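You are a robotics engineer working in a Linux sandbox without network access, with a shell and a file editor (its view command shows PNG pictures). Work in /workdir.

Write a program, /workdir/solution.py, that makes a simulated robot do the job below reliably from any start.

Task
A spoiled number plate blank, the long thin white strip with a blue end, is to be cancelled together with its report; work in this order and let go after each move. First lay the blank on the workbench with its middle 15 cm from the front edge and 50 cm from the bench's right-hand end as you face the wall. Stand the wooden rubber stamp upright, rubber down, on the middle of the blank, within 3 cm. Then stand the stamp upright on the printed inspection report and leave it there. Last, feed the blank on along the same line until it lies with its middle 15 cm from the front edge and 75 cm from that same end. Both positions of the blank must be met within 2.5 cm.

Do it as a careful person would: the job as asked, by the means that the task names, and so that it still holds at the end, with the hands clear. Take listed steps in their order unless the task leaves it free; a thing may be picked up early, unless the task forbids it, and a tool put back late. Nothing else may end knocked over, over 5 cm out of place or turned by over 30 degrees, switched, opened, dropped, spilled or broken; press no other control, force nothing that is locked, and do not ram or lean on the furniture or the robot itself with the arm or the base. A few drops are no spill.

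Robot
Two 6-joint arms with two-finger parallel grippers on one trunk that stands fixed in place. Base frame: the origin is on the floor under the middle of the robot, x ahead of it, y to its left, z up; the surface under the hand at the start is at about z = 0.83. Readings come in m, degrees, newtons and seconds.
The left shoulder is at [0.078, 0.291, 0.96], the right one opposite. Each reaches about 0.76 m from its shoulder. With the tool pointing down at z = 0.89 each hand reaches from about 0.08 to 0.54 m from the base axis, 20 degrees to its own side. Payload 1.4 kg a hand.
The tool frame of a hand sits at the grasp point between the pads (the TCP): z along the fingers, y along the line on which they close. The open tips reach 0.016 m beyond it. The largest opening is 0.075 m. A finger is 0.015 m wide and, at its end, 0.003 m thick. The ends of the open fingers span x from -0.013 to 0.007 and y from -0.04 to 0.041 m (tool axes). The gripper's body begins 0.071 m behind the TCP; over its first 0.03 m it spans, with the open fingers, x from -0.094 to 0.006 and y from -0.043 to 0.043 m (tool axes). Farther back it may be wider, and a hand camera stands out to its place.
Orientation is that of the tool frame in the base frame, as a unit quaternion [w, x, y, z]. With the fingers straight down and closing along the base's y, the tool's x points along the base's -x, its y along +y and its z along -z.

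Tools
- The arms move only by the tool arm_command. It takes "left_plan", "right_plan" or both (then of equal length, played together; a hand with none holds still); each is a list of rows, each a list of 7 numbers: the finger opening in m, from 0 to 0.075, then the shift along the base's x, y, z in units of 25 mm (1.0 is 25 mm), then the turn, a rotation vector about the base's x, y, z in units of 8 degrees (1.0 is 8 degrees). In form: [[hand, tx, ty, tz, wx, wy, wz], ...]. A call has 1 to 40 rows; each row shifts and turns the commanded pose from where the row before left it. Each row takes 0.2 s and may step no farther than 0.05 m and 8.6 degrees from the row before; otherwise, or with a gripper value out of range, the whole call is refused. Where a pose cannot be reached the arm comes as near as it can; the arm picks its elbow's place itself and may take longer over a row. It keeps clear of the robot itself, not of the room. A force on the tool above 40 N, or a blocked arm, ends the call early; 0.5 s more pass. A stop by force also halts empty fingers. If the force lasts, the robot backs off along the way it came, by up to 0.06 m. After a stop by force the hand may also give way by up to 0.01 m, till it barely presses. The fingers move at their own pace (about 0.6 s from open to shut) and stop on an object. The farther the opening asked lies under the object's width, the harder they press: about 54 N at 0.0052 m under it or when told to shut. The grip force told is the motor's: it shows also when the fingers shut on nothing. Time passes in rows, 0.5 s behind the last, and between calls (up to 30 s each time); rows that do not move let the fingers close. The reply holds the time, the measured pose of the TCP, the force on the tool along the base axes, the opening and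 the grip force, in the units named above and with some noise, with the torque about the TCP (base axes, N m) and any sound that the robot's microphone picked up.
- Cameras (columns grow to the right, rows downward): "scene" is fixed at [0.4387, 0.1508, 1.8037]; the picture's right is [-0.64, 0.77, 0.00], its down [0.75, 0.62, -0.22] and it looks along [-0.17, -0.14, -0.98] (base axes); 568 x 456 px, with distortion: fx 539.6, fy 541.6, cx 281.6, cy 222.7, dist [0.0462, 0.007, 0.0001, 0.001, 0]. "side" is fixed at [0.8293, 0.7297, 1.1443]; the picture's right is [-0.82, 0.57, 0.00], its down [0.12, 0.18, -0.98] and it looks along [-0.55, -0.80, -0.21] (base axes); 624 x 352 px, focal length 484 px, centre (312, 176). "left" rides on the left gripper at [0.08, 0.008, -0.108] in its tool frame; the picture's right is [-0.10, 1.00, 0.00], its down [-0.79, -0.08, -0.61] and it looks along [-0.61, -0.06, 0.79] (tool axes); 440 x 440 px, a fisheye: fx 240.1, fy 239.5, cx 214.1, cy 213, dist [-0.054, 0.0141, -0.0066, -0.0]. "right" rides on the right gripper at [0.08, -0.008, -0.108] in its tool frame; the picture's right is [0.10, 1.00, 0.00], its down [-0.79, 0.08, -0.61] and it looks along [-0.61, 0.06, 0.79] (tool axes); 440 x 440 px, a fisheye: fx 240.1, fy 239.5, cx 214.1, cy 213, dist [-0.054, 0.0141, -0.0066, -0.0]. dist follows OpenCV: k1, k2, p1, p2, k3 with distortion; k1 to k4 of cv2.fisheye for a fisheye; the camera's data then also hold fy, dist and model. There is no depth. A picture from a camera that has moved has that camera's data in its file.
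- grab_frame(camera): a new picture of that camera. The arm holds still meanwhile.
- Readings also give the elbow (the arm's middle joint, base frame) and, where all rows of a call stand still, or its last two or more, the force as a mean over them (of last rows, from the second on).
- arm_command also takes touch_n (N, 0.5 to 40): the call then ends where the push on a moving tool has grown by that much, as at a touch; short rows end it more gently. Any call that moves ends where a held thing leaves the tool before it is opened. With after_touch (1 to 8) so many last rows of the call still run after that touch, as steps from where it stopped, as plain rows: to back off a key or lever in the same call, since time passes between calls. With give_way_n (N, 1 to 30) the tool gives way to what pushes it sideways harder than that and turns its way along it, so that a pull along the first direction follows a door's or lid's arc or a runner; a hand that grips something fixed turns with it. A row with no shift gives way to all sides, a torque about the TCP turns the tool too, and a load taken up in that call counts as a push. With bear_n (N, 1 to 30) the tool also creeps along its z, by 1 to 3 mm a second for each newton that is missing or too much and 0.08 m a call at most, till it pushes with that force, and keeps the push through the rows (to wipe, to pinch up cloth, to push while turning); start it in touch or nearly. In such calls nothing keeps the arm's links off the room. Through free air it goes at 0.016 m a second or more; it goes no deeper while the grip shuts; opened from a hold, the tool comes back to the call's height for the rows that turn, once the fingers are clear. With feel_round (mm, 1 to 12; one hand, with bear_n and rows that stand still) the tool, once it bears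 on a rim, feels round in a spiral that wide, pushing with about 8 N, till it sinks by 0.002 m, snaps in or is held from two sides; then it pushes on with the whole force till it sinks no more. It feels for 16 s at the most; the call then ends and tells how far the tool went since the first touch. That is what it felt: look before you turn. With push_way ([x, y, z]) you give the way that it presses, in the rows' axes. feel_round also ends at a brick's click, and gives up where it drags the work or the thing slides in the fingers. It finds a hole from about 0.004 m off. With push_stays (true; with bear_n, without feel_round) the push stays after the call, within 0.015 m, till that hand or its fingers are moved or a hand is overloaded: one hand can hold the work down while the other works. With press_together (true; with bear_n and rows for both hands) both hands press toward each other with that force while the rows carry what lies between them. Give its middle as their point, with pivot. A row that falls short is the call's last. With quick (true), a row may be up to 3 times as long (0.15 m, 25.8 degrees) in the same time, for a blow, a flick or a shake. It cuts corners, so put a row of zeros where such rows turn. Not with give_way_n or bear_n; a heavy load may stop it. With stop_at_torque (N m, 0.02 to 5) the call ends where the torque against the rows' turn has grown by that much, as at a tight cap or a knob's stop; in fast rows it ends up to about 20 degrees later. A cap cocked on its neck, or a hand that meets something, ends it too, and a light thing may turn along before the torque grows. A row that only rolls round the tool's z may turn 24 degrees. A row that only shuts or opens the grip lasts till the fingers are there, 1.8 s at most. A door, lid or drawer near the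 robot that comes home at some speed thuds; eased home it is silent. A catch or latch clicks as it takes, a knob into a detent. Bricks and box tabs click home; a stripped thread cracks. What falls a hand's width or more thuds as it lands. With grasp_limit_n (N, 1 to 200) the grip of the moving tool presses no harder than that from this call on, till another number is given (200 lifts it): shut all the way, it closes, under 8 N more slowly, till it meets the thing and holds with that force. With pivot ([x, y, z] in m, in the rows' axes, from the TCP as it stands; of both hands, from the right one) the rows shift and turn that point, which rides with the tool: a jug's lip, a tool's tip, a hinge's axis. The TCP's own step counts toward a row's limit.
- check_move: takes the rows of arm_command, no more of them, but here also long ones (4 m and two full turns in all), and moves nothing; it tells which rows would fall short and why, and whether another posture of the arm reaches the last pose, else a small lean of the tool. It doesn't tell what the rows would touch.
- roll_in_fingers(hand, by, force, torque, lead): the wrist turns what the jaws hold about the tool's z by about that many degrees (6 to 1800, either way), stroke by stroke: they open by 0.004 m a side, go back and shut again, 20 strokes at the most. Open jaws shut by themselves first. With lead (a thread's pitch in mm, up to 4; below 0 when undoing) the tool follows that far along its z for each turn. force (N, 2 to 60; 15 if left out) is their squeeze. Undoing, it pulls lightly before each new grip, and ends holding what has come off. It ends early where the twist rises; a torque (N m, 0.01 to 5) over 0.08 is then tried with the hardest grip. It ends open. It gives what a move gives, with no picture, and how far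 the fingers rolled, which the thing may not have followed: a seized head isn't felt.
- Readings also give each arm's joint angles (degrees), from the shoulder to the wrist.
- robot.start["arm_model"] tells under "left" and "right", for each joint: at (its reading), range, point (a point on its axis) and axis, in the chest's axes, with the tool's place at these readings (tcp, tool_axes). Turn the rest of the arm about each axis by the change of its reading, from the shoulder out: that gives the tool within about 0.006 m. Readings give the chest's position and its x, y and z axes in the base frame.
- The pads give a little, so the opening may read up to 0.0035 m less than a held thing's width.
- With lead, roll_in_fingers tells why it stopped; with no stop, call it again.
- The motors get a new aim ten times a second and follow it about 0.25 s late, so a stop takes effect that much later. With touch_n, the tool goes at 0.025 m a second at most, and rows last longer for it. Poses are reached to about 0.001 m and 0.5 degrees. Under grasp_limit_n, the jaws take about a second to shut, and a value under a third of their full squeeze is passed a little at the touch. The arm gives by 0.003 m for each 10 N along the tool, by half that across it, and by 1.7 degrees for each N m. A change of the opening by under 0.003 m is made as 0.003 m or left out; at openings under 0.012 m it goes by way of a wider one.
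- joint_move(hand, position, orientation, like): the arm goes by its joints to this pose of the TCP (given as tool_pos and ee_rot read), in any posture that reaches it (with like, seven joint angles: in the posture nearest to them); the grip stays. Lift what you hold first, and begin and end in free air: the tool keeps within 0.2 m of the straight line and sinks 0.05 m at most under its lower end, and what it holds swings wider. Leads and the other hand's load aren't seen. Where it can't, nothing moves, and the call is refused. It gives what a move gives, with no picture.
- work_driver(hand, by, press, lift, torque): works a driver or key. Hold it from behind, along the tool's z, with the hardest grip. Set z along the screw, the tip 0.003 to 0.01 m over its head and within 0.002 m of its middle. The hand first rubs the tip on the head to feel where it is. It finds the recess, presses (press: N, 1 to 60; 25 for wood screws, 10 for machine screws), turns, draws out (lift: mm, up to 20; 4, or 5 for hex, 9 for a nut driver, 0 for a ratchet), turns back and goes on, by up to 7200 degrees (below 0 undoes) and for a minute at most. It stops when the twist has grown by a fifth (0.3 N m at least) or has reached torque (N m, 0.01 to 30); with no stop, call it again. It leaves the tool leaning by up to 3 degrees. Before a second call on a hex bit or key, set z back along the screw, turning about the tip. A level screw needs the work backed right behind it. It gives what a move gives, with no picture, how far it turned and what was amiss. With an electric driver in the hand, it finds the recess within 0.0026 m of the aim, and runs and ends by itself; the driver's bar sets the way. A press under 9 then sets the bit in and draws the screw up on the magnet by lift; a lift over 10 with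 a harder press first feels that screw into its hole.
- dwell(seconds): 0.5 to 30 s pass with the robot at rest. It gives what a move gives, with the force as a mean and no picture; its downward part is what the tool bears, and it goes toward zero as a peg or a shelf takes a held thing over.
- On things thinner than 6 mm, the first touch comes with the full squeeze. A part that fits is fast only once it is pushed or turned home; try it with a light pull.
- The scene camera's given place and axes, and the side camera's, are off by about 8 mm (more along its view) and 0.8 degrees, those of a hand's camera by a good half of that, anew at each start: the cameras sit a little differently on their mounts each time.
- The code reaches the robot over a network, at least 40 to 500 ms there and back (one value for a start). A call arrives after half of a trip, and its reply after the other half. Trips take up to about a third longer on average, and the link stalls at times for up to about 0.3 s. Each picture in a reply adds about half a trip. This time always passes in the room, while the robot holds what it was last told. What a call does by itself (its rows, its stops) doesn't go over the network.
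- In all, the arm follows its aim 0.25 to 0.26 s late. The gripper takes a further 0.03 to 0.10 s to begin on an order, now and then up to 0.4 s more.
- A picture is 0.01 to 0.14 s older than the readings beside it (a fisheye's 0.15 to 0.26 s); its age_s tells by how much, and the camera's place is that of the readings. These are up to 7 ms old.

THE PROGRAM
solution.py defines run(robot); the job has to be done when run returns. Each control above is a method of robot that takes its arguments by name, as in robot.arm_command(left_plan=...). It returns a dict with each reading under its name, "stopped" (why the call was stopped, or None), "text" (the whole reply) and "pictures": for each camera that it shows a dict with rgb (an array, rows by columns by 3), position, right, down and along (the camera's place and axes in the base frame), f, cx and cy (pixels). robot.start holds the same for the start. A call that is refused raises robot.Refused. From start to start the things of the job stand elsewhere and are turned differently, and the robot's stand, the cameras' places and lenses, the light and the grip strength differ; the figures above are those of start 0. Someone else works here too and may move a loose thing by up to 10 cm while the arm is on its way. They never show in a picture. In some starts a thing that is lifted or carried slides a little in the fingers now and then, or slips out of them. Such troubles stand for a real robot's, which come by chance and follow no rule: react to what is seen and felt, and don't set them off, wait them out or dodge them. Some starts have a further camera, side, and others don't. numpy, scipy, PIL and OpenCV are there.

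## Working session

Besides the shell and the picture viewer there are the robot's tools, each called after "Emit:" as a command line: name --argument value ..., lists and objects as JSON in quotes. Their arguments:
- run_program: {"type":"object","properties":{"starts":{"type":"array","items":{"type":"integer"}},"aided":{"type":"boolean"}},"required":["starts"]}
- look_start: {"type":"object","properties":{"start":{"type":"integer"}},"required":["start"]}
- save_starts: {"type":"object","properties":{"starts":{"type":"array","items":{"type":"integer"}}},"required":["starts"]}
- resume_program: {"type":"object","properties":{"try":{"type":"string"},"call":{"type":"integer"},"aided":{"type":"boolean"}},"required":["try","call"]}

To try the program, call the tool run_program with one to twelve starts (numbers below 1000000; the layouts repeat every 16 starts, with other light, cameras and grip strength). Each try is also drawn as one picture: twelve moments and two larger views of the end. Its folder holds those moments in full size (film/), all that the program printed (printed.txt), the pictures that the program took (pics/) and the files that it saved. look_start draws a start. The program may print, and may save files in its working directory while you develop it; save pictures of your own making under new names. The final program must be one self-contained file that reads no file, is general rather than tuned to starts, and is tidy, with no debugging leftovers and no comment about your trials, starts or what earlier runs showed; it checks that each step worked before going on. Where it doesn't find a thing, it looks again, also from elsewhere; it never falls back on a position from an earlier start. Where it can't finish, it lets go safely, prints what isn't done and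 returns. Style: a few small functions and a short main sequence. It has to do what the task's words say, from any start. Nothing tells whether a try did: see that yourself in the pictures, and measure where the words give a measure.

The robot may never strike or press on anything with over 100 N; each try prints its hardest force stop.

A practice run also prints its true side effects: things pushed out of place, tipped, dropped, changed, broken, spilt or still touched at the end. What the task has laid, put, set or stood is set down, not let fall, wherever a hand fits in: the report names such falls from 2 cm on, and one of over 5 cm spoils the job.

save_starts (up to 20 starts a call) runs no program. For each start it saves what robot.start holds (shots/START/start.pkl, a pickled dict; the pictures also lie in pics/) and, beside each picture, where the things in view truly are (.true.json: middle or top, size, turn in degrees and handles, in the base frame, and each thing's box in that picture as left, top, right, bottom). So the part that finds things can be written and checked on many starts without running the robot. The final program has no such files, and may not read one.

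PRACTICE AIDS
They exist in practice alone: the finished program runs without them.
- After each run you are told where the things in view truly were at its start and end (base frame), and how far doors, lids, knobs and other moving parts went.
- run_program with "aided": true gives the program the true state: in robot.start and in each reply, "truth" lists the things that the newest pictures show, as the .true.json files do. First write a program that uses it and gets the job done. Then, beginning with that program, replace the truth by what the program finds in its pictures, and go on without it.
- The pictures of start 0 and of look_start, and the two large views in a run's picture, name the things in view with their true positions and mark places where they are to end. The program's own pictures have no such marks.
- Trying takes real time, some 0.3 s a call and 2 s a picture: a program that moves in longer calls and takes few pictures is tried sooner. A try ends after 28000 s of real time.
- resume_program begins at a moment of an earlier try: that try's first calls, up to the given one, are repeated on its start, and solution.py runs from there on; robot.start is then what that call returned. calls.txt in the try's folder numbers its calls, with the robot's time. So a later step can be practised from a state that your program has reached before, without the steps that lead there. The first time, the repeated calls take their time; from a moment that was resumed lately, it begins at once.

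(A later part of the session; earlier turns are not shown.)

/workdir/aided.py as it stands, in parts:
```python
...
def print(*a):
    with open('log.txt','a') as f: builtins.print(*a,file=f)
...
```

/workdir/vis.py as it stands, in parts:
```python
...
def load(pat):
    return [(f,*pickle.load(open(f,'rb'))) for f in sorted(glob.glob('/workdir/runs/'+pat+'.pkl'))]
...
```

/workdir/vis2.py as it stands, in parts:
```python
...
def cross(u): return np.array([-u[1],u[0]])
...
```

View /tmp/v.png

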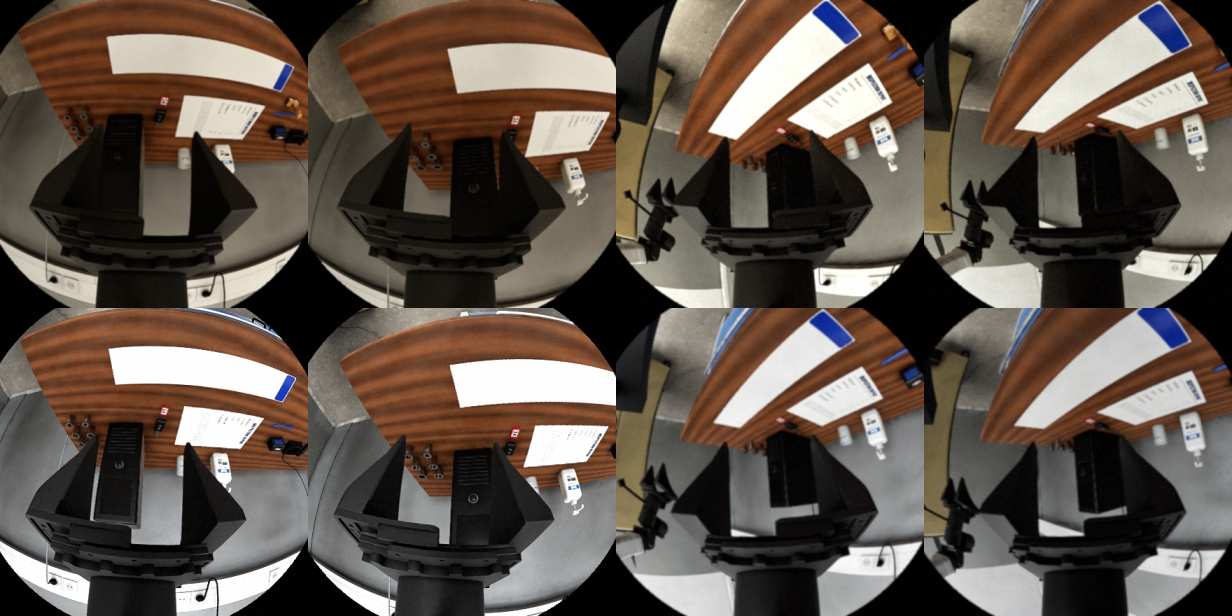

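```bash
cd /workdir; cat > part_head.py <<'E'
"""Cancel a number plate blank and its inspection report.

The blank is too wide to grip and too thin to pinch, so both hands slide it under their
fingertips. The left hand stands the stamp on it, the right hand takes the stamp on to the report.

Places on the bench are measured with the fixed scene camera. The arms' readings can be a
centimetre or two off, so each hand takes its last aim from its own camera.
"""
import copy
from collections import namedtuple

import cv2
import numpy as np
from scipy.optimize import least_squares
from scipy.spatial.transform import Rotation as Rot

FROM_FRONT, FIRST_FROM_END, LAST_FROM_END = 0.15, 0.50, 0.75
BLANK, REPORT = (0.52, 0.11), (0.297, 0.21)     # length, width
TOP = 0.83                                      # rough height of the bench top
UP = np.array([0.0, 0.0, 1.0])

Rect = namedtuple("Rect", "centre axis")        # flat on the bench; axis points to the left
Bench = namedtuple("Bench", "corner axis")      # front right corner, way of the front edge
Stamp = namedtuple("Stamp", "foot turn fit")    # middle of the rubber, orientation, quality


def ramp(value, low, high):
    return np.clip((value - low) / (high - low), 0, 1).astype(np.float32)


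def heading(degrees):
    return np.array([np.cos(np.radians(degrees)), np.sin(np.radians(degrees))])


def angle(way):
    return np.degrees(np.arctan2(way[1], way[0]))


def across(axis):
    """The way at right angles to a leftward axis that leads toward the wall."""
    return np.array([axis[1], -axis[0]])


def raised(xy, z=0.0):
    xy = np.asarray(xy, float)[..., :2]
    return np.concatenate([xy, np.full(xy.shape[:-1] + (1,), z)], axis=-1)


def gap(a, b):
    return np.linalg.norm(np.asarray(a)[:2] - np.asarray(b)[:2])


E
cat > part_vision.py <<'E'
# ---------------------------------------------------------------- pictures

CELL = 0.006
GRID = np.array([0.1, -1.0]) + CELL * np.moveaxis(np.mgrid[:160:1, :310:1], 0, -1)


class View:
    """A picture split into colour layers. Its frame places the bench top (z = 0) in the robot's."""

    def __init__(self, picture, frame=None):
        self.picture = picture
        self.frame = frame or (Rot.identity(), TOP * UP)
        rgb = cv2.GaussianBlur(picture["rgb"].astype(np.float32), (0, 0), 0.7) + 2
        red, green, blue = np.moveaxis(rgb, 2, 0)
        warmth = (red - blue) / (red + blue)
        brown = (warmth > 0.25) & (red > 1.25 * green) & (green > blue) & (red > 40)
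        wood = np.median(rgb[brown], axis=0) if brown.any() else np.array([105.0, 62, 40])
        grey = (np.abs(warmth) < 0.18) & (green > 1.7 * wood[1])
        white = np.full(3, 220.0)
        if grey.any():
            white = np.median(rgb[grey & (green >= np.percentile(green[grey], 60))], axis=0)
        cold, warm = ((c[0] - c[2]) / (c[0] + c[2]) for c in (white, wood))
        warmth = (warmth - cold) / (warm - cold)
        # No mix of bench brown and white is yellow, whatever the colour cast.
        normal = np.cross(white, wood)
        yellow = rgb @ normal / np.linalg.norm(normal) / (np.linalg.norm(rgb, axis=2) + 15)
        lit = ramp(rgb.max(axis=2) / wood[0], 0.25, 0.45)
        coloured = ramp(warmth, 0.4, 0.7) * lit
        pale = ramp(green / white[1], 0.45, 0.7) * ramp(np.abs(warmth), 0.55, 0.35)
        navy = ramp(warmth, -0.25, -0.5) * ramp(blue / white[2], 0.25, 0.4)
        self.wood = coloured * ramp(np.abs(yellow), 0.05, 0.03)
        self.tan = coloured * ramp(yellow, 0.015, 0.04)
        self.sheet = np.maximum(pale, navy) - self.wood
        self.ink = ramp(green / white[1], 0.6, 0.4) * (1 - coloured)

    def in_robot(self, points):
        return self.frame[0].apply(points) + self.frame[1]

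    def camera(self):
        return self.frame[0].inv().apply(self.picture["position"] - self.frame[1])

    def pixels(self, points):
        """Columns and rows of points given in the bench's frame."""
        pic = self.picture
        axes = np.array([pic["right"], pic["down"], pic["along"]]) @ self.frame[0].as_matrix()
        x, y, z = np.moveaxis((points - self.camera()) @ axes.T, -1, 0)
        k = np.r_[pic.get("dist", []), np.zeros(5)]
        if pic.get("model") == "fisheye":
            r = np.hypot(x, y) + 1e-9
            t = np.arctan2(r, z)
            scale = t * np.polyval([k[3], k[2], k[1], k[0], 1], t * t) / r
            u, v, seen = x * scale, y * scale, t < 1.2
        else:
            x, y = x / np.maximum(z, 0.01), y / np.maximum(z, 0.01)
            q = x * x + y * y
            scale = np.polyval([k[4], k[1], k[0], 1], q)
            u = x * scale + 2 * k[2] * x * y + k[3] * (q + 2 * x * x)
            v = y * scale + 2 * k[3] * x * y + k[2] * (q + 2 * y * y)
            seen = q < 1.5
        uv = np.stack([pic["cx"] + pic["f"] * u, pic["cy"] + pic.get("fy", pic["f"]) * v], axis=-1)
        return np.where(seen[..., None], uv, -999.0).astype(np.float32)

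    def sample(self, layer, xy, z=0.0):
        return cv2.remap(layer, self.pixels(raised(xy, z)), None, cv2.INTER_LINEAR)

    def moved(self, about, motion):
        """This view with its frame shifted and turned (a rotation vector) about a bench point."""
        turn, other = Rot.from_rotvec(motion[3:]), copy.copy(self)
        about = raised(about)
        other.frame = (self.frame[0] * turn, self.in_robot(about + motion[:3] - turn.apply(about)))
        return other


def trace(view, layer, start, stop, way, reach, first=False):
    """Points near a line where a layer steps from +1 to -1 as one goes along `way`."""
    line = np.linspace(start, stop, max(8, int(gap(start, stop) / 0.005)))
    offsets = np.arange(-reach - 0.01, reach + 0.0105, 0.001)
    profiles = view.sample(layer, line[:, None] + offsets[None, :, None] * way)
    windows = np.lib.stride_tricks.sliding_window_view(profiles, 21, axis=1)
    step = windows @ np.r_[1:11, 0, -10:0] / 110
    step *= (windows[..., :6].mean(axis=2) > 0.5) & (windows[..., -6:].mean(axis=2) < -0.5)
    if first:
        step *= np.arange(step.shape[1]) < (step > 0).argmax(axis=1)[:, None] + 15
    return (line + offsets[10 + step.argmax(axis=1)][:, None] * way)[step.max(axis=1) > 0]


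def front_edge(view):
    """A point on the bench's front edge and the edge's way, or None."""
    points = trace(view, 1 - 2 * view.wood, (0.33, -0.75), (0.33, 0.45), heading(0), 0.22, True)
    best, most = None, 20
    for a in points[::5]:
        for b in points[::5]:
            if b[1] - a[1] > 0.1 and abs(b[0] - a[0]) < 0.4 * (b[1] - a[1]):
                behind = (points - a) @ across((b - a) / gap(a, b))
                votes = np.sum(np.abs(behind) < 0.003) - 2 * np.sum(behind < -0.02)
                if votes > most:
                    best, most = points[np.abs(behind) < 0.003], votes
    if best is None:
        return None
    return best.mean(axis=0), heading(90 - np.degrees(np.arctan(np.polyfit(*best.T[::-1], 1)[0])))


def right_corner(view, point, axis):
    """Where the bench's right-hand end meets the given front edge, or None."""
    base = point + axis * (-0.7 - point[1]) / axis[1]
    lit = view.picture["rgb"].max(axis=2) > 20
    layer = (1 - 2 * view.wood) * cv2.erode(lit.astype(np.float32), np.ones((5, 5)))
    points = trace(view, layer, base + 0.03 * across(axis), base + 0.22 * across(axis), axis, 0.3, True)
    along = (points - point) @ axis
    if len(along) < 10:
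        return None
    agreed = along[np.abs(along - np.median(along)) < 0.008]
    return point + axis * agreed.mean() if len(agreed) >= 10 else None


def on_bench(bench, xy):
    depth = (xy - bench.corner) @ across(bench.axis)
    return (depth > -0.02) & (depth < 0.7) & ((xy - bench.corner) @ bench.axis > 0)


def search_rect(view, size, region, angles):
    """The place where a white rectangle with bare wood around it fits best, and how well."""
    top = view.sample(view.sheet, GRID) * region
    local = CELL * np.moveaxis(np.mgrid[-50:51, -50:51], 0, -1)
    best, quality = None, -1
    for axis in map(heading, angles):
        outside = np.maximum(np.abs(local @ axis) - size[0] / 2, np.abs(local @ across(axis)) - size[1] / 2)
        inner, rim = outside < 0, (outside > 0.004) & (outside < 0.025)
        kernel = (inner / inner.sum() - rim / rim.sum()) / 2
        scores = cv2.filter2D(top.astype(np.float32), -1, kernel, borderType=cv2.BORDER_CONSTANT)
        if scores.max() > quality:
            best, quality = Rect(GRID.reshape(-1, 2)[scores.argmax()], axis), scores.max()
    return best, quality


def outline(view, rect, size, reach):
    """For each side in view: its points, its outward way and its distance from the middle."""
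    sides = []
    for out, half, span in ((rect.axis, *size), (across(rect.axis), *size[::-1])):
        for way in (out, -out):
            middle, spread = rect.centre + way * half / 2, across(way) * span * 0.43
            points = trace(view, view.sheet, middle - spread, middle + spread, way, reach)
            if len(points) >= 6:
                sides.append((points, way, half / 2))
    return sides


def align(view, rect, size, height=1e-5, tilt=1e-5):
    """The view with its frame moved so that the pictured rectangle lies on `rect`, or None.

    `height` and `tilt` tell how far the frame may be out of the plane of the bench top."""
    slack = np.array([0.05, 0.05, height, tilt, tilt, 0.1, 0.4])
    for reach in (0.03, 0.015, 0.008):
        sides = outline(view, rect, size, reach)
        if {half for _, _, half in sides} != {size[0] / 2, size[1] / 2}:
            return None
        points = raised(np.vstack([p for p, _, _ in sides]) - rect.centre)
        ways = np.vstack([np.tile(way, (len(p), 1)) for p, way, _ in sides])
        halves = np.concatenate([np.full(len(p), half) for p, _, half in sides])
        spots = points + raised(rect.centre)
        zoom = np.linalg.norm(view.pixels(spots + raised(ways) / 1000) - view.pixels(spots), axis=1) * 1000
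        camera = view.camera() - raised(rect.centre)

        def misses(x):
            shift, turn, glare = np.split(x * slack, [3, 6])
            back = Rot.from_rotvec(-turn)
            eye, rays = back.apply(camera - shift), back.apply(points - camera)
            hits = eye[:2] - rays[:, :2] * eye[2] / rays[:, 2:]
            return np.r_[(np.sum(hits * ways, axis=1) - halves) * zoom - 0.5 - glare, x]

        view = view.moved(rect.centre, (least_squares(misses, np.zeros(7), loss="soft_l1").x * slack)[:6])
    return view


def find_rect(view, size, region, angles, least=0.5):
    """The white rectangle of this size as it lies in the view's frame, or None."""
    rect, quality = search_rect(view, size, region, angles)
    fitted = align(view, rect, size) if quality > least else None
    if fitted is None:
        return None
    back = view.frame[0].inv()
    centre = back.apply(fitted.in_robot(raised(rect.centre)) - view.frame[1])
    return Rect(centre[:2], (back * fitted.frame[0]).apply(raised(rect.axis))[:2])


E
cat part_head.py part_vision.py > V.py; python3 - <<'E'
from V import *
from vis import load
import time,re
np.set_printoptions(suppress=True,precision=1,linewidth=200)
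for s in range(9,16):
    d=f'006_start{s}'
    L=load(d+'/p*_scene_blank'); f,p,T,g=L[0]; top=T['workbench top']['top']; F=top[0]-.365; E=top[1]-.8
    t=time.time(); v=View(p); pt,ax=front_edge(v); bench=Bench(np.array([pt[0],-0.9]),ax); reg=on_bench(bench,GRID)
    r=find_rect(v,BLANK,reg,range(60,121,3)); fr=align(v,r,BLANK,0.015).frame; print(s,'z',round(fr[1][2],4),round(time.time()-t,2),end=' ')
    for f,p,T,g in L:
        v=View(p,fr); pt,ax=front_edge(v); r=find_rect(v,BLANK,reg,range(60,121,3)); B=np.array(T['plate blank']['centre'][:2])
        if f==L[0][0]: r0,B0=r,B
        print(np.array([(r.centre-pt)@across(ax)-(B[0]-F),(r.centre-r0.centre)@ax-(B-B0)[1]])*1000,end=' ')
        if f<glob0 if (glob0:=load(d+'/p*_right_gap0')[0][0]) else 0: R1,P1,A1,B1=r,pt,ax,B
    print(); print('     end err',end=' ')
    for k in range(3):
        f,p,T,g=load(d+f'/p*_right_gap{k}')[0]; v=View(p)
        rr,q=search_rect(v,BLANK,reg,range(78,103,3))
        w=v.moved(R1.centre,np.r_[rr.centre-R1.centre,0,0,0,np.radians(angle(rr.axis)-angle(R1.axis))])
        w=align(w,R1,BLANK,0.015,0.03); c=right_corner(w,P1,A1) if w else None
        print('%.2f'%q,None if c is None else round(((R1.centre-c)@A1-(B1[1]-E))*1000,1),end=' | ')
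    log=open(f'runs/{d}/log.txt').read()
    m=re.search(r"grip left 0\.07\d* [\d.]+ (\[.*?\]).*?STAMP \[(.*?)\]",log,re.S)
    if m:
        tcp=np.array(eval(m[1])); want=tcp[:2]-np.array(m[2].split(),float); print(' left: truth',(B1-want)*1000,'z',tcp[2],end=' ')
    else: want=B1
    for k in range(2):
        f,p,T,g=load(d+f'/p*_left_mid{k}')[0]; v=View(p); rr,q=search_rect(v,BLANK,reg,range(78,103,3)); w=align(v,rr,BLANK,0.015,0.03)
        print('%.2f'%q,None if w is None else (w.in_robot(raised(rr.centre))-np.r_[want,.83])*1000,end=' ')
    print()
E
```

```text
9 z 0.8271 0.14 [-2.7  0. ] [-2.7  0.3] [-2.7  0.7] 
     end err 0.84 -4.5 | 0.84 -9.7 | 0.45 -10.6 | 0.84 [-14.7 -12.    5.3] 0.86 [-5.3 -9.5  6.4] 
10 z 0.8344 0.11 [-0.  0.] [-1.5  0.1] [-1.5  0.1] [-1.8 -0.7] [-1.5 -0.8] 
     end err 0.97 -3.2 | 0.79 None | 0.43 -10.5 |  left: truth [13.4 13.7] z 0.9003 0.67 [ 27.2 -11.9  26.9] 0.53 [22.2 -7.3 32. ] 
11 z 0.8238 0.12 [-1.1  0. ] [-0.2  0. ] [-2.1  0.3] [-1.3  0.4] [-2.  -0.3] [-2.3  0.2] 
     end err 0.89 -3.8 | 0.82 -14.8 | 0.46 -16.6 |  left: truth [4.8 5.6] z 0.8919 0.77 [ 6.2 -7.7 13.8] 0.67 [ 7.2 -3.6 14.3] 
12 z 0.8263 0.12 [-1.1  0. ] [-0.8  0.1] [-0.8  0.1] [-1.8 -0.1] 
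     end err 0.97 -5.4 | 0.76 -4.4 | 0.41 None |  left: truth [ 0.5 -4.8] z 0.8912 0.90 [-4.7 -1.3 -3.9] 0.88 [ 1.1 -1.3 -5.5] 
13 z 0.8283 0.11 [-1.  0.] [-1.7 -0.1] [-1.7 -0.1] [-0.4  0.3] 
     end err 0.88 -1.4 | 0.84 -7.7 | 0.46 -9.2 |  left: truth [ 9.1 -7.7] z 0.883 0.87 [ 8.2 -8.  -2.2] 0.89 [ 11.7 -10.2  -0.2] 
14 z 0.8281 0.11 [-1.5  0. ] [-1.9 -0.4] [-2.  -0.4] [-1.7 -0.4] [-1.3 -0.6] 
     end err 0.95 -4.1 | 0.77 None | 0.41 -4.2 |  left: truth [5.  5.7] z 0.9015 0.82 [10.3 -0.5  8.4] 0.78 [10.  -0.4  9.7] 
15 z 0.8492 0.12 [-2.8  0. ] [-3.1  0.5] [-3.3  0.1] [-3.4 -0.1] [-3.4 -0.2] [-1.7  0.1] [-1.7  0.2] [-2.3 -0.1] 
     end err 0.76 -3.8 | 0.78 -15.5 | 0.43 -14.0 |  left: truth [ 0.4 -0.2] z 0.8943 0.92 [ 2.1 -6.9  2.8] 0.89 [ 4.  -4.9  2.5] 
```

```bash
cd /workdir && ls && cat part_head.py && cat part_vision.py
```

```text
V.py
aided.py
base.py
exp.py
kin.py
mont.py
part_head.py
part_vision.py
pics
runs
shots
show.py
solution.py
start0
vis.py
vis2.py
"""Cancel a number plate blank and its inspection report.

The blank is too wide to grip and too thin to pinch, so both hands slide it under their
fingertips. The left hand stands the stamp on it, the right hand takes the stamp on to the report.

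Places on the bench are measured with the fixed scene camera. The arms' readings can be a
centimetre or two off, so each hand takes its last aim from its own camera.
"""
import copy
from collections import namedtuple

import cv2
import numpy as np
from scipy.optimize import least_squares
from scipy.spatial.transform import Rotation as Rot

FROM_FRONT, FIRST_FROM_END, LAST_FROM_END = 0.15, 0.50, 0.75
BLANK, REPORT = (0.52, 0.11), (0.297, 0.21)     # length, width
TOP = 0.83                                      # rough height of the bench top
UP = np.array([0.0, 0.0, 1.0])

Rect = namedtuple("Rect", "centre axis")        # flat on the bench; axis points to the left
Bench = namedtuple("Bench", "corner axis")      # front right corner, way of the front edge
Stamp = namedtuple("Stamp", "foot turn fit")    # middle of the rubber, orientation, quality


def ramp(value, low, high):
    return np.clip((value - low) / (high - low), 0, 1).astype(np.float32)


def heading(degrees):
    return np.array([np.cos(np.radians(degrees)), np.sin(np.radians(degrees))])


def angle(way):
    return np.degrees(np.arctan2(way[1], way[0]))


def across(axis):
    """The way at right angles to a leftward axis that leads toward the wall."""
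    return np.array([axis[1], -axis[0]])


def raised(xy, z=0.0):
    xy = np.asarray(xy, float)[..., :2]
    return np.concatenate([xy, np.full(xy.shape[:-1] + (1,), z)], axis=-1)


def gap(a, b):
    return np.linalg.norm(np.asarray(a)[:2] - np.asarray(b)[:2])


# ---------------------------------------------------------------- pictures

CELL = 0.006
GRID = np.array([0.1, -1.0]) + CELL * np.moveaxis(np.mgrid[:160:1, :310:1], 0, -1)


class View:
    """A picture split into colour layers. Its frame places the bench top (z = 0) in the robot's."""

    def __init__(self, picture, frame=None):
        self.picture = picture
        self.frame = frame or (Rot.identity(), TOP * UP)
        rgb = cv2.GaussianBlur(picture["rgb"].astype(np.float32), (0, 0), 0.7) + 2
        red, green, blue = np.moveaxis(rgb, 2, 0)
        warmth = (red - blue) / (red + blue)
        brown = (warmth > 0.25) & (red > 1.25 * green) & (green > blue) & (red > 40)
        wood = np.median(rgb[brown], axis=0) if brown.any() else np.array([105.0, 62, 40])
        grey = (np.abs(warmth) < 0.18) & (green > 1.7 * wood[1])
        white = np.full(3, 220.0)
        if grey.any():
            white = np.median(rgb[grey & (green >= np.percentile(green[grey], 60))], axis=0)
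        cold, warm = ((c[0] - c[2]) / (c[0] + c[2]) for c in (white, wood))
        warmth = (warmth - cold) / (warm - cold)
        # No mix of bench brown and white is yellow, whatever the colour cast.
        normal = np.cross(white, wood)
        yellow = rgb @ normal / np.linalg.norm(normal) / (np.linalg.norm(rgb, axis=2) + 15)
        lit = ramp(rgb.max(axis=2) / wood[0], 0.25, 0.45)
        coloured = ramp(warmth, 0.4, 0.7) * lit
        pale = ramp(green / white[1], 0.45, 0.7) * ramp(np.abs(warmth), 0.55, 0.35)
        navy = ramp(warmth, -0.25, -0.5) * ramp(blue / white[2], 0.25, 0.4)
        self.wood = coloured * ramp(np.abs(yellow), 0.05, 0.03)
        self.tan = coloured * ramp(yellow, 0.015, 0.04)
        self.sheet = np.maximum(pale, navy) - self.wood
        self.ink = ramp(green / white[1], 0.6, 0.4) * (1 - coloured)

    def in_robot(self, points):
        return self.frame[0].apply(points) + self.frame[1]

    def camera(self):
        return self.frame[0].inv().apply(self.picture["position"] - self.frame[1])

    def pixels(self, points):
        """Columns and rows of points given in the bench's frame."""
        pic = self.picture
        axes = np.array([pic["right"], pic["down"], pic["along"]]) @ self.frame[0].as_matrix()
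        x, y, z = np.moveaxis((points - self.camera()) @ axes.T, -1, 0)
        k = np.r_[pic.get("dist", []), np.zeros(5)]
        if pic.get("model") == "fisheye":
            r = np.hypot(x, y) + 1e-9
            t = np.arctan2(r, z)
            scale = t * np.polyval([k[3], k[2], k[1], k[0], 1], t * t) / r
            u, v, seen = x * scale, y * scale, t < 1.2
        else:
            x, y = x / np.maximum(z, 0.01), y / np.maximum(z, 0.01)
            q = x * x + y * y
            scale = np.polyval([k[4], k[1], k[0], 1], q)
            u = x * scale + 2 * k[2] * x * y + k[3] * (q + 2 * x * x)
            v = y * scale + 2 * k[3] * x * y + k[2] * (q + 2 * y * y)
            seen = q < 1.5
        uv = np.stack([pic["cx"] + pic["f"] * u, pic["cy"] + pic.get("fy", pic["f"]) * v], axis=-1)
        return np.where(seen[..., None], uv, -999.0).astype(np.float32)

    def sample(self, layer, xy, z=0.0):
        return cv2.remap(layer, self.pixels(raised(xy, z)), None, cv2.INTER_LINEAR)

    def moved(self, about, motion):
        """This view with its frame shifted and turned (a rotation vector) about a bench point."""
        turn, other = Rot.from_rotvec(motion[3:]), copy.copy(self)
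        about = raised(about)
        other.frame = (self.frame[0] * turn, self.in_robot(about + motion[:3] - turn.apply(about)))
        return other


def trace(view, layer, start, stop, way, reach, first=False):
    """Points near a line where a layer steps from +1 to -1 as one goes along `way`."""
    line = np.linspace(start, stop, max(8, int(gap(start, stop) / 0.005)))
    offsets = np.arange(-reach - 0.01, reach + 0.0105, 0.001)
    profiles = view.sample(layer, line[:, None] + offsets[None, :, None] * way)
    windows = np.lib.stride_tricks.sliding_window_view(profiles, 21, axis=1)
    step = windows @ np.r_[1:11, 0, -10:0] / 110
    step *= (windows[..., :6].mean(axis=2) > 0.5) & (windows[..., -6:].mean(axis=2) < -0.5)
    if first:
        step *= np.arange(step.shape[1]) < (step > 0).argmax(axis=1)[:, None] + 15
    return (line + offsets[10 + step.argmax(axis=1)][:, None] * way)[step.max(axis=1) > 0]


def front_edge(view):
    """A point on the bench's front edge and the edge's way, or None."""
    points = trace(view, 1 - 2 * view.wood, (0.33, -0.75), (0.33, 0.45), heading(0), 0.22, True)
    best, most = None, 20
    for a in points[::5]:
        for b in points[::5]:
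            if b[1] - a[1] > 0.1 and abs(b[0] - a[0]) < 0.4 * (b[1] - a[1]):
                behind = (points - a) @ across((b - a) / gap(a, b))
                votes = np.sum(np.abs(behind) < 0.003) - 2 * np.sum(behind < -0.02)
                if votes > most:
                    best, most = points[np.abs(behind) < 0.003], votes
    if best is None:
        return None
    return best.mean(axis=0), heading(90 - np.degrees(np.arctan(np.polyfit(*best.T[::-1], 1)[0])))


def right_corner(view, point, axis):
    """Where the bench's right-hand end meets the given front edge, or None."""
    base = point + axis * (-0.7 - point[1]) / axis[1]
    lit = view.picture["rgb"].max(axis=2) > 20
    layer = (1 - 2 * view.wood) * cv2.erode(lit.astype(np.float32), np.ones((5, 5)))
    points = trace(view, layer, base + 0.03 * across(axis), base + 0.22 * across(axis), axis, 0.3, True)
    along = (points - point) @ axis
    if len(along) < 10:
        return None
    agreed = along[np.abs(along - np.median(along)) < 0.008]
    return point + axis * agreed.mean() if len(agreed) >= 10 else None


def on_bench(bench, xy):
    depth = (xy - bench.corner) @ across(bench.axis)
    return (depth > -0.02) & (depth < 0.7) & ((xy - bench.corner) @ bench.axis > 0)


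def search_rect(view, size, region, angles):
    """The place where a white rectangle with bare wood around it fits best, and how well."""
    top = view.sample(view.sheet, GRID) * region
    local = CELL * np.moveaxis(np.mgrid[-50:51, -50:51], 0, -1)
    best, quality = None, -1
    for axis in map(heading, angles):
        outside = np.maximum(np.abs(local @ axis) - size[0] / 2, np.abs(local @ across(axis)) - size[1] / 2)
        inner, rim = outside < 0, (outside > 0.004) & (outside < 0.025)
        kernel = (inner / inner.sum() - rim / rim.sum()) / 2
        scores = cv2.filter2D(top.astype(np.float32), -1, kernel, borderType=cv2.BORDER_CONSTANT)
        if scores.max() > quality:
            best, quality = Rect(GRID.reshape(-1, 2)[scores.argmax()], axis), scores.max()
    return best, quality


def outline(view, rect, size, reach):
    """For each side in view: its points, its outward way and its distance from the middle."""
    sides = []
    for out, half, span in ((rect.axis, *size), (across(rect.axis), *size[::-1])):
        for way in (out, -out):
            middle, spread = rect.centre + way * half / 2, across(way) * span * 0.43
            points = trace(view, view.sheet, middle - spread, middle + spread, way, reach)
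            if len(points) >= 6:
                sides.append((points, way, half / 2))
    return sides


def align(view, rect, size, height=1e-5, tilt=1e-5):
    """The view with its frame moved so that the pictured rectangle lies on `rect`, or None.

    `height` and `tilt` tell how far the frame may be out of the plane of the bench top."""
    slack = np.array([0.05, 0.05, height, tilt, tilt, 0.1, 0.4])
    for reach in (0.03, 0.015, 0.008):
        sides = outline(view, rect, size, reach)
        if {half for _, _, half in sides} != {size[0] / 2, size[1] / 2}:
            return None
        points = raised(np.vstack([p for p, _, _ in sides]) - rect.centre)
        ways = np.vstack([np.tile(way, (len(p), 1)) for p, way, _ in sides])
        halves = np.concatenate([np.full(len(p), half) for p, _, half in sides])
        spots = points + raised(rect.centre)
        zoom = np.linalg.norm(view.pixels(spots + raised(ways) / 1000) - view.pixels(spots), axis=1) * 1000
        camera = view.camera() - raised(rect.centre)

        def misses(x):
            shift, turn, glare = np.split(x * slack, [3, 6])
            back = Rot.from_rotvec(-turn)
            eye, rays = back.apply(camera - shift), back.apply(points - camera)
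            hits = eye[:2] - rays[:, :2] * eye[2] / rays[:, 2:]
            return np.r_[(np.sum(hits * ways, axis=1) - halves) * zoom - 0.5 - glare, x]

        view = view.moved(rect.centre, (least_squares(misses, np.zeros(7), loss="soft_l1").x * slack)[:6])
    return view


def find_rect(view, size, region, angles, least=0.5):
    """The white rectangle of this size as it lies in the view's frame, or None."""
    rect, quality = search_rect(view, size, region, angles)
    fitted = align(view, rect, size) if quality > least else None
    if fitted is None:
        return None
    back = view.frame[0].inv()
    centre = back.apply(fitted.in_robot(raised(rect.centre)) - view.frame[1])
    return Rect(centre[:2], (back * fitted.frame[0]).apply(raised(rect.axis))[:2])
```

```bash
cd /workdir && cat aided.py && cat vis.py mont.py show.py
```

```text
import pickle
import numpy as np, cv2
from scipy.spatial.transform import Rotation as Rot
np.set_printoptions(suppress=True,precision=4,linewidth=200)
import builtins
def print(*a):
    with open('log.txt','a') as f: builtins.print(*a,file=f)
HANDS=('left','right'); OPEN=0.075
SHOULDER={'left':np.array([0.06,0.3]),'right':np.array([0.06,-0.3])}
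CAM=np.array([0.08,0,-0.108]); TIP=np.array([0.005,0,0.016])
def ori(yaw,pitch): return Rot.from_euler('ZYZ',[yaw,180-pitch,0],degrees=True)
def bearing(h,p):
    d=np.asarray(p)[:2]-SHOULDER[h]; return np.degrees(np.arctan2(d[1],d[0]))
def stretch(h,p,o):
    w=np.asarray(p)-o.apply([0.045,0,0.24]); return np.hypot(np.linalg.norm(w[:2]-SHOULDER[h])-0.02,w[2]-0.96)
def least_pitch(h,pts,lo=15,hi=60):
    for a in range(lo,hi):
        if all(stretch(h,p,ori(bearing(h,p),a))<0.47 for p in pts): return a
    return hi
class Rig:
    def __init__(s,robot):
        s.r=robot; s.st={}; s.T={}; s.upd(robot.start); s.n=0; s.z=0.83
        s.grip={h:OPEN for h in HANDS}; s.aim={h:s.pose(h) for h in HANDS}
    def upd(s,rep):
        s.st.update(rep)
        for t in rep.get('truth') or []:
            o=s.T.get(t['name'])
            if o and 'centre' in t and t['name']!='socket' and np.linalg.norm(np.subtract(t['centre'],o['centre']))>0.006: print('   moved',t['name'],o['centre'],t['centre'],t.get('yaw'),t.get('tilt'),rep['clock'])
            s.T[t['name']]=t
        return rep
    def pose(s,h):
        return np.array(s.st[h+'_tool_pos']),Rot.from_quat(np.roll(s.st[h+'_ee_rot'],-1))
    def move(s,goals,step=0.03,still=0,**k):
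        d={h:(np.asarray(p)-s.aim[h][0],(o*s.aim[h][1].inv()).as_rotvec(degrees=True)) for h,(p,o) in goals.items()}
        n=int(min(40-still,max(1,*[np.ceil(max(np.linalg.norm(a)/step,np.linalg.norm(b)/7)) for a,b in d.values()])))
        plans={h+'_plan':[[s.grip[h],*map(float,a/n/0.025),*map(float,b/n/8)]]*n+[[s.grip[h],0,0,0,0,0,0]]*still for h,(a,b) in d.items()}
        rep=s.upd(s.r.arm_command(**plans,**k))
        for h,(p,o) in goals.items():
            s.aim[h]=s.pose(h) if rep['stopped'] else (np.array(p,float),o)
            print(' ',h[0],rep['clock'],np.array(p),'err',((s.pose(h)[0]-p)*1000).round(0),round(np.degrees((s.pose(h)[1]*o.inv()).magnitude()),1),'F',rep[h+'_wrist_force'],'w',rep[h+'_grip_width'],rep['stopped'] or '')
        return not rep['stopped']
    def travel(s,goals):
        up={h:(np.r_[s.aim[h][0][:2],s.z+0.14],s.aim[h][1]) for h in goals if s.aim[h][0][2]<s.z+0.12}
        if up: s.move(up)
        s.move({h:(np.r_[p[:2],max(p[2],s.z+0.14)],o) for h,(p,o) in goals.items()},0.04)
        low={h:g for h,g in goals.items() if g[0][2]<s.z+0.14}
        if low: s.move(low)
    def settle(s,h,p,o,step=0.01):
        ok=s.move({h:(p,o)},step)
        for i in range(4):
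            e=p-s.pose(h)[0]
            if not ok or np.linalg.norm(e)<0.003: break
            ok=s.move({h:(s.aim[h][0]+0.8*e,o)},step)
        return ok
    def fingers(s,h,w,**k):
        s.grip[h]=w; s.upd(s.r.arm_command(**{h+'_plan':[[w,0,0,0,0,0,0]]},**k)); print('  grip',h,s.st[h+'_grip_width'],s.st[h+'_finger_force'],s.st[h+'_tool_pos'])
    def pic(s,c,tag=''):
        rep=s.upd(s.r.grab_frame(camera=c)); p=rep['pictures'][c]
        pickle.dump((p,dict(s.T),dict(s.grip)),open(f'p{s.n:02d}_{c}_{tag}.pkl','wb')); s.n+=1
        return p
    def tip(s,h):
        p,o=s.pose(h); return p+o.apply(TIP)
    def at(s,n): return np.array(s.T[n]['centre'][:2])
def cam_pose(cam,yaw,pitch):
    o=ori(yaw,pitch); return np.asarray(cam)-o.apply(CAM),o
def view_pose(g,h,xy,height,yaw=None,lo=15):
    yaw=bearing(h,xy) if yaw is None else yaw
    u=np.array([np.cos(np.radians(yaw)),np.sin(np.radians(yaw))])
    for a in range(lo,50,2):
        p,o=cam_pose(np.r_[xy-u*height*np.tan(np.radians(a+12)),g.z+height],yaw,a)
        if stretch(h,p,o)<0.48: break
    return p,o
def park(h):
    k=1 if h=='left' else -1
    return np.array([0.27,0.48*k,1.03]),ori(30*k,25)
def look_blank(g,xy,tag):
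    h='right' if xy[1]<0 else 'left'; o='left' if h=='right' else 'right'
    for k in HANDS: g.grip[k]=OPEN
    g.travel({h:park(h) for h in HANDS}); g.pic('scene',tag)
def slide(g,goal):
    c=g.at('plate blank'); a=np.radians(g.T['plate blank']['yaw']+180); u=np.array([np.cos(a),np.sin(a)]); v=np.array([0,1.])
    side={'left':0.17,'right':-0.17}; O={}; S={}
    for h in HANDS:
        A,B=np.r_[c+side[h]*u,g.z+0.02],np.r_[goal+side[h]*v,g.z+0.02]
        O[h]=ori(bearing(h,(A+B)/2),least_pitch(h,[A,B])); S[h]=np.r_[A[:2],g.z]-O[h].apply(TIP); g.grip[h]=0.015
    g.travel({h:(S[h]+[0,0,0.09],O[h]) for h in HANDS})
    g.pic('left','hover'); g.pic('right','hover')
    if np.linalg.norm(g.at('plate blank')-c)>0.01: return
    g.move({h:(S[h]+[0,0,0.01],O[h]) for h in HANDS})
    g.move({h:(S[h]-[0,0,0.012],O[h]) for h in HANDS},0.006)
    for i in range(4):
        if min(g.pose(h)[0][2]-g.aim[h][0][2] for h in HANDS)>0.015: break
        g.move({h:(np.r_[g.aim[h][0][:2],g.pose(h)[0][2]-0.019],O[h]) for h in HANDS},0.006)
    t0={h:g.tip(h) for h in HANDS}; print('tips',t0)
    R=np.array([[u@v,-(u[0]*v[1]-u[1]*v[0])],[u[0]*v[1]-u[1]*v[0],u@v]])
    t1={h:goal+R@(t0[h][:2]-c) for h in HANDS}
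    for i in range(10):
        e={h:t1[h]-g.tip(h)[:2] for h in HANDS}
        m=np.linalg.norm(e['left']+e['right'])/2; big=max(np.linalg.norm(x) for x in e.values())
        if m<0.003 and big<0.006: break
        f=min(1,0.08/big) if big>0.03 else 0.8
        g.move({h:(np.r_[g.aim[h][0][:2]+f*e[h],g.pose(h)[0][2]-0.018],O[h]) for h in HANDS},0.012)
    g.move({h:(g.pose(h)[0]+[0,0,0.006],O[h]) for h in HANDS},0.008)
    g.move({h:(g.aim[h][0]+[0,0,0.04],O[h]) for h in HANDS},0.015)
def carry(g,h,to):
    xy=g.at('rubber stamp'); o='left' if h=='right' else 'right'
    g.travel({h:view_pose(g,h,xy,0.24),o:park(o)}); g.pic(h,'stamp'); xy=g.at('rubber stamp')
    K=np.r_[xy,g.z+0.063]; E=np.r_[to,g.z+0.063]
    a=least_pitch(h,[K,E],35,58); O=ori(bearing(h,K),a); O2=ori(bearing(h,E),a); print('pitch',a)
    g.travel({h:(K-O.apply([0,0,0.06])+[0,0,0.03],O)}); g.pic(h,'pre')
    if np.linalg.norm(g.at('rubber stamp')-xy)>0.005: return
    g.settle(h,K,O); g.pic(h,'at')
    g.fingers(h,0.0,grasp_limit_n=35)
    if not 0.02<g.st[h+'_grip_width']<0.04: g.fingers(h,OPEN); return
    p=g.pose(h)[0]; off=O.inv().apply(p-K); E=E+O2.apply(off); L=np.array([0,0,0.018])
    ok=g.settle(h,p+L,O)
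    if ok and h=='left':
        M=np.r_[min(to[0],p[0]),p[1]-0.03,p[2]]; ok=g.move({h:(M+L,ori(bearing(h,M),a))},0.015)
    ok=ok and g.settle(h,E+L,O2,0.015)
    g.pic(h,'held'); print(g.T['rubber stamp'])
    if ok:
        for i in range(5):
            e=E-[0,0,0.001]-g.pose(h)[0]
            if e[2]>-0.002 or g.pose(h)[0][2]-g.aim[h][0][2]>0.014: break
            g.move({h:(g.aim[h][0]+[0,0,e[2]-0.002],O2)},0.004)
        print(g.T['rubber stamp'])
    g.fingers(h,OPEN); p,O=g.pose(h)[0],g.aim[h][1]
    g.move({h:(p-O.apply([0,0,0.05])+[0,0,0.03],O)},0.02)
    g.travel({h:view_pose(g,h,p[:2],0.24)}); g.pic(h,'placed'); g.travel({h:park(h)}); g.pic('scene','placed'); print(g.T['rubber stamp'])
def run(robot):
    g=Rig(robot)
    top=g.T['workbench top']['top']; front=top[0]-0.365; end=top[1]-0.8
    g.travel({'right':cam_pose((front+0.02,-0.45,g.z+0.25),-30,10),'left':park('left')})
    g.pic('right','corner')
    g.travel({h:park(h) for h in HANDS})
    def lay(goal):
        for i in range(4):
            look_blank(g,g.at('plate blank'),'blank'); print('BLANK',g.at('plate blank')-goal,g.T['plate blank']['yaw'])
            if np.linalg.norm(g.at('plate blank')-goal)<0.01: break
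            slide(g,goal)
    lay(np.array([front+0.15,end+0.5]))
    for k,(dx,dy,hh,yaw,pitch) in enumerate([(-0.03,0.36,0.38,0,22),(0.0,0.3,0.33,-10,15),(0.02,0.2,0.26,-20,12)]):
        g.travel({'right':cam_pose((front+dx,end+dy,g.z+hh),yaw,pitch)}); g.pic('right',f'gap{k}')
    c=g.at('plate blank'); g.travel({'right':park('right')})
    for k,(hh,lo) in enumerate([(0.3,15),(0.2,45)]):
        g.travel({'left':view_pose(g,'left',c,hh,None,lo)}); g.pic('left',f'mid{k}')
    for i in range(4):
        carry(g,'left',g.at('plate blank')); e=g.at('rubber stamp')-g.at('plate blank'); print('STAMP',e)
        if np.linalg.norm(e)<0.025 or g.T['rubber stamp']['tilt']>20: break
    g.travel({'left':park('left'),'right':view_pose(g,'right',g.at('report sheet'),0.3,None,35)}); g.pic('right','report')
    for i in range(4):
        to=g.at('report sheet'); d=to-SHOULDER['right']; to=SHOULDER['right']+d*min(1,0.665/np.linalg.norm(d))
        carry(g,'right',to); e=g.at('rubber stamp')-to; print('STAMP',e)
        if np.linalg.norm(e)<0.025 or g.T['rubber stamp']['tilt']>20: break
    lay(np.array([front+0.15,end+0.75]))
import numpy as np, cv2, pickle, glob
def project(pic,P):
    d=np.asarray(P,float)-pic['position']; x,y,z=d@pic['right'],d@pic['down'],d@pic['along']
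    k=np.r_[pic.get('dist',[]),np.zeros(5)]
    if pic.get('model')=='fisheye':
        r=np.hypot(x,y)+1e-9; t=np.arctan2(r,z); s=t*(1+k[0]*t**2+k[1]*t**4+k[2]*t**6+k[3]*t**8)/r
        a,b,ok=x*s,y*s,t<1.2
    else:
        ok=z>0.05; z=np.maximum(z,0.05); x,y=x/z,y/z; q=x*x+y*y; s=1+k[0]*q+k[1]*q*q+k[4]*q**3
        a,b=x*s+2*k[2]*x*y+k[3]*(q+2*x*x),y*s+k[2]*(q+2*y*y)+2*k[3]*x*y
    return np.where(ok,pic['cx']+pic['f']*a,-9),np.where(ok,pic['cy']+pic.get('fy',pic['f'])*b,-9)
def load(pat):
    return [(f,*pickle.load(open(f,'rb'))) for f in sorted(glob.glob('/workdir/runs/'+pat+'.pkl'))]
def crop(pic,P,half,size=200):
    u,v=project(pic,P); r=half*pic['f']/np.linalg.norm(np.array(P)-pic['position']); s=size/2/r
    M=np.array([[s,0,size/2-s*u],[0,s,size/2-s*v]]); return cv2.warpAffine(pic['rgb'],M,(size,size),flags=cv2.INTER_CUBIC),M
def colours(pic):
    rgb=cv2.GaussianBlur(pic['rgb'].astype(np.float32),(0,0),0.7)+2
    r,g,b=rgb[...,0],rgb[...,1],rgb[...,2]
    sat=(r-b)/(r+b)
    brown=(sat>0.25)&(r>1.25*g)&(g>b)&(r>50)
    wood=np.median(rgb[brown],0); s0=np.median(sat[brown])
    pale=(np.abs(sat)<0.4*s0)&(g>1.7*wood[1])
    white=np.median(rgb[pale&(g>=np.percentile(g[pale],60))],0)
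    n=np.cross(wood,white); n/=np.linalg.norm(n); n*=np.sign(n[1])
    yel=(rgb@n)/(np.linalg.norm(rgb,axis=2)+15)
    return wood,white,s0,sat,yel
import pickle,sys,numpy as np,cv2
def mont(ims,cols,path,size=None):
    h=max(i.shape[0] for i in ims); w=max(i.shape[1] for i in ims)
    rows=(len(ims)+cols-1)//cols
    M=np.zeros((rows*h,cols*w,3),np.uint8)
    for k,i in enumerate(ims):
        M[k//cols*h:k//cols*h+i.shape[0],k%cols*w:k%cols*w+i.shape[1]]=i
    cv2.imwrite(path,M[:,:,::-1])
if __name__=='__main__':
  for cam in ['scene','left','right']:
    for part in (0,1):
        ims=[]
        for s in range(part*8,part*8+8):
            d=pickle.load(open(f'shots/{s}/start.pkl','rb'))
            im=d['pictures'][cam]['rgb'].copy(); cv2.putText(im,str(s),(5,25),0,0.9,(255,255,0),2); ims.append(im)
        mont(ims,3 if cam=='scene' else 4,f'/tmp/m_{cam}{part}.png')
import sys,pickle,glob,cv2,numpy as np
from mont import mont
d=sys.argv[1]; cols=int(sys.argv[2]); ims=[]
for k in sys.argv[3:]:
    f=sorted(glob.glob(f'{d}/p{int(k):02d}_*.pkl'))[0]
    p=pickle.load(open(f,'rb')); p=p[0] if isinstance(p,tuple) else p
    im=p['rgb'].copy(); cv2.putText(im,f.split('/')[-1][:-4],(5,20),0,0.6,(255,255,0),2); ims.append(im)
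mont(ims,cols,'/tmp/v.png')
```

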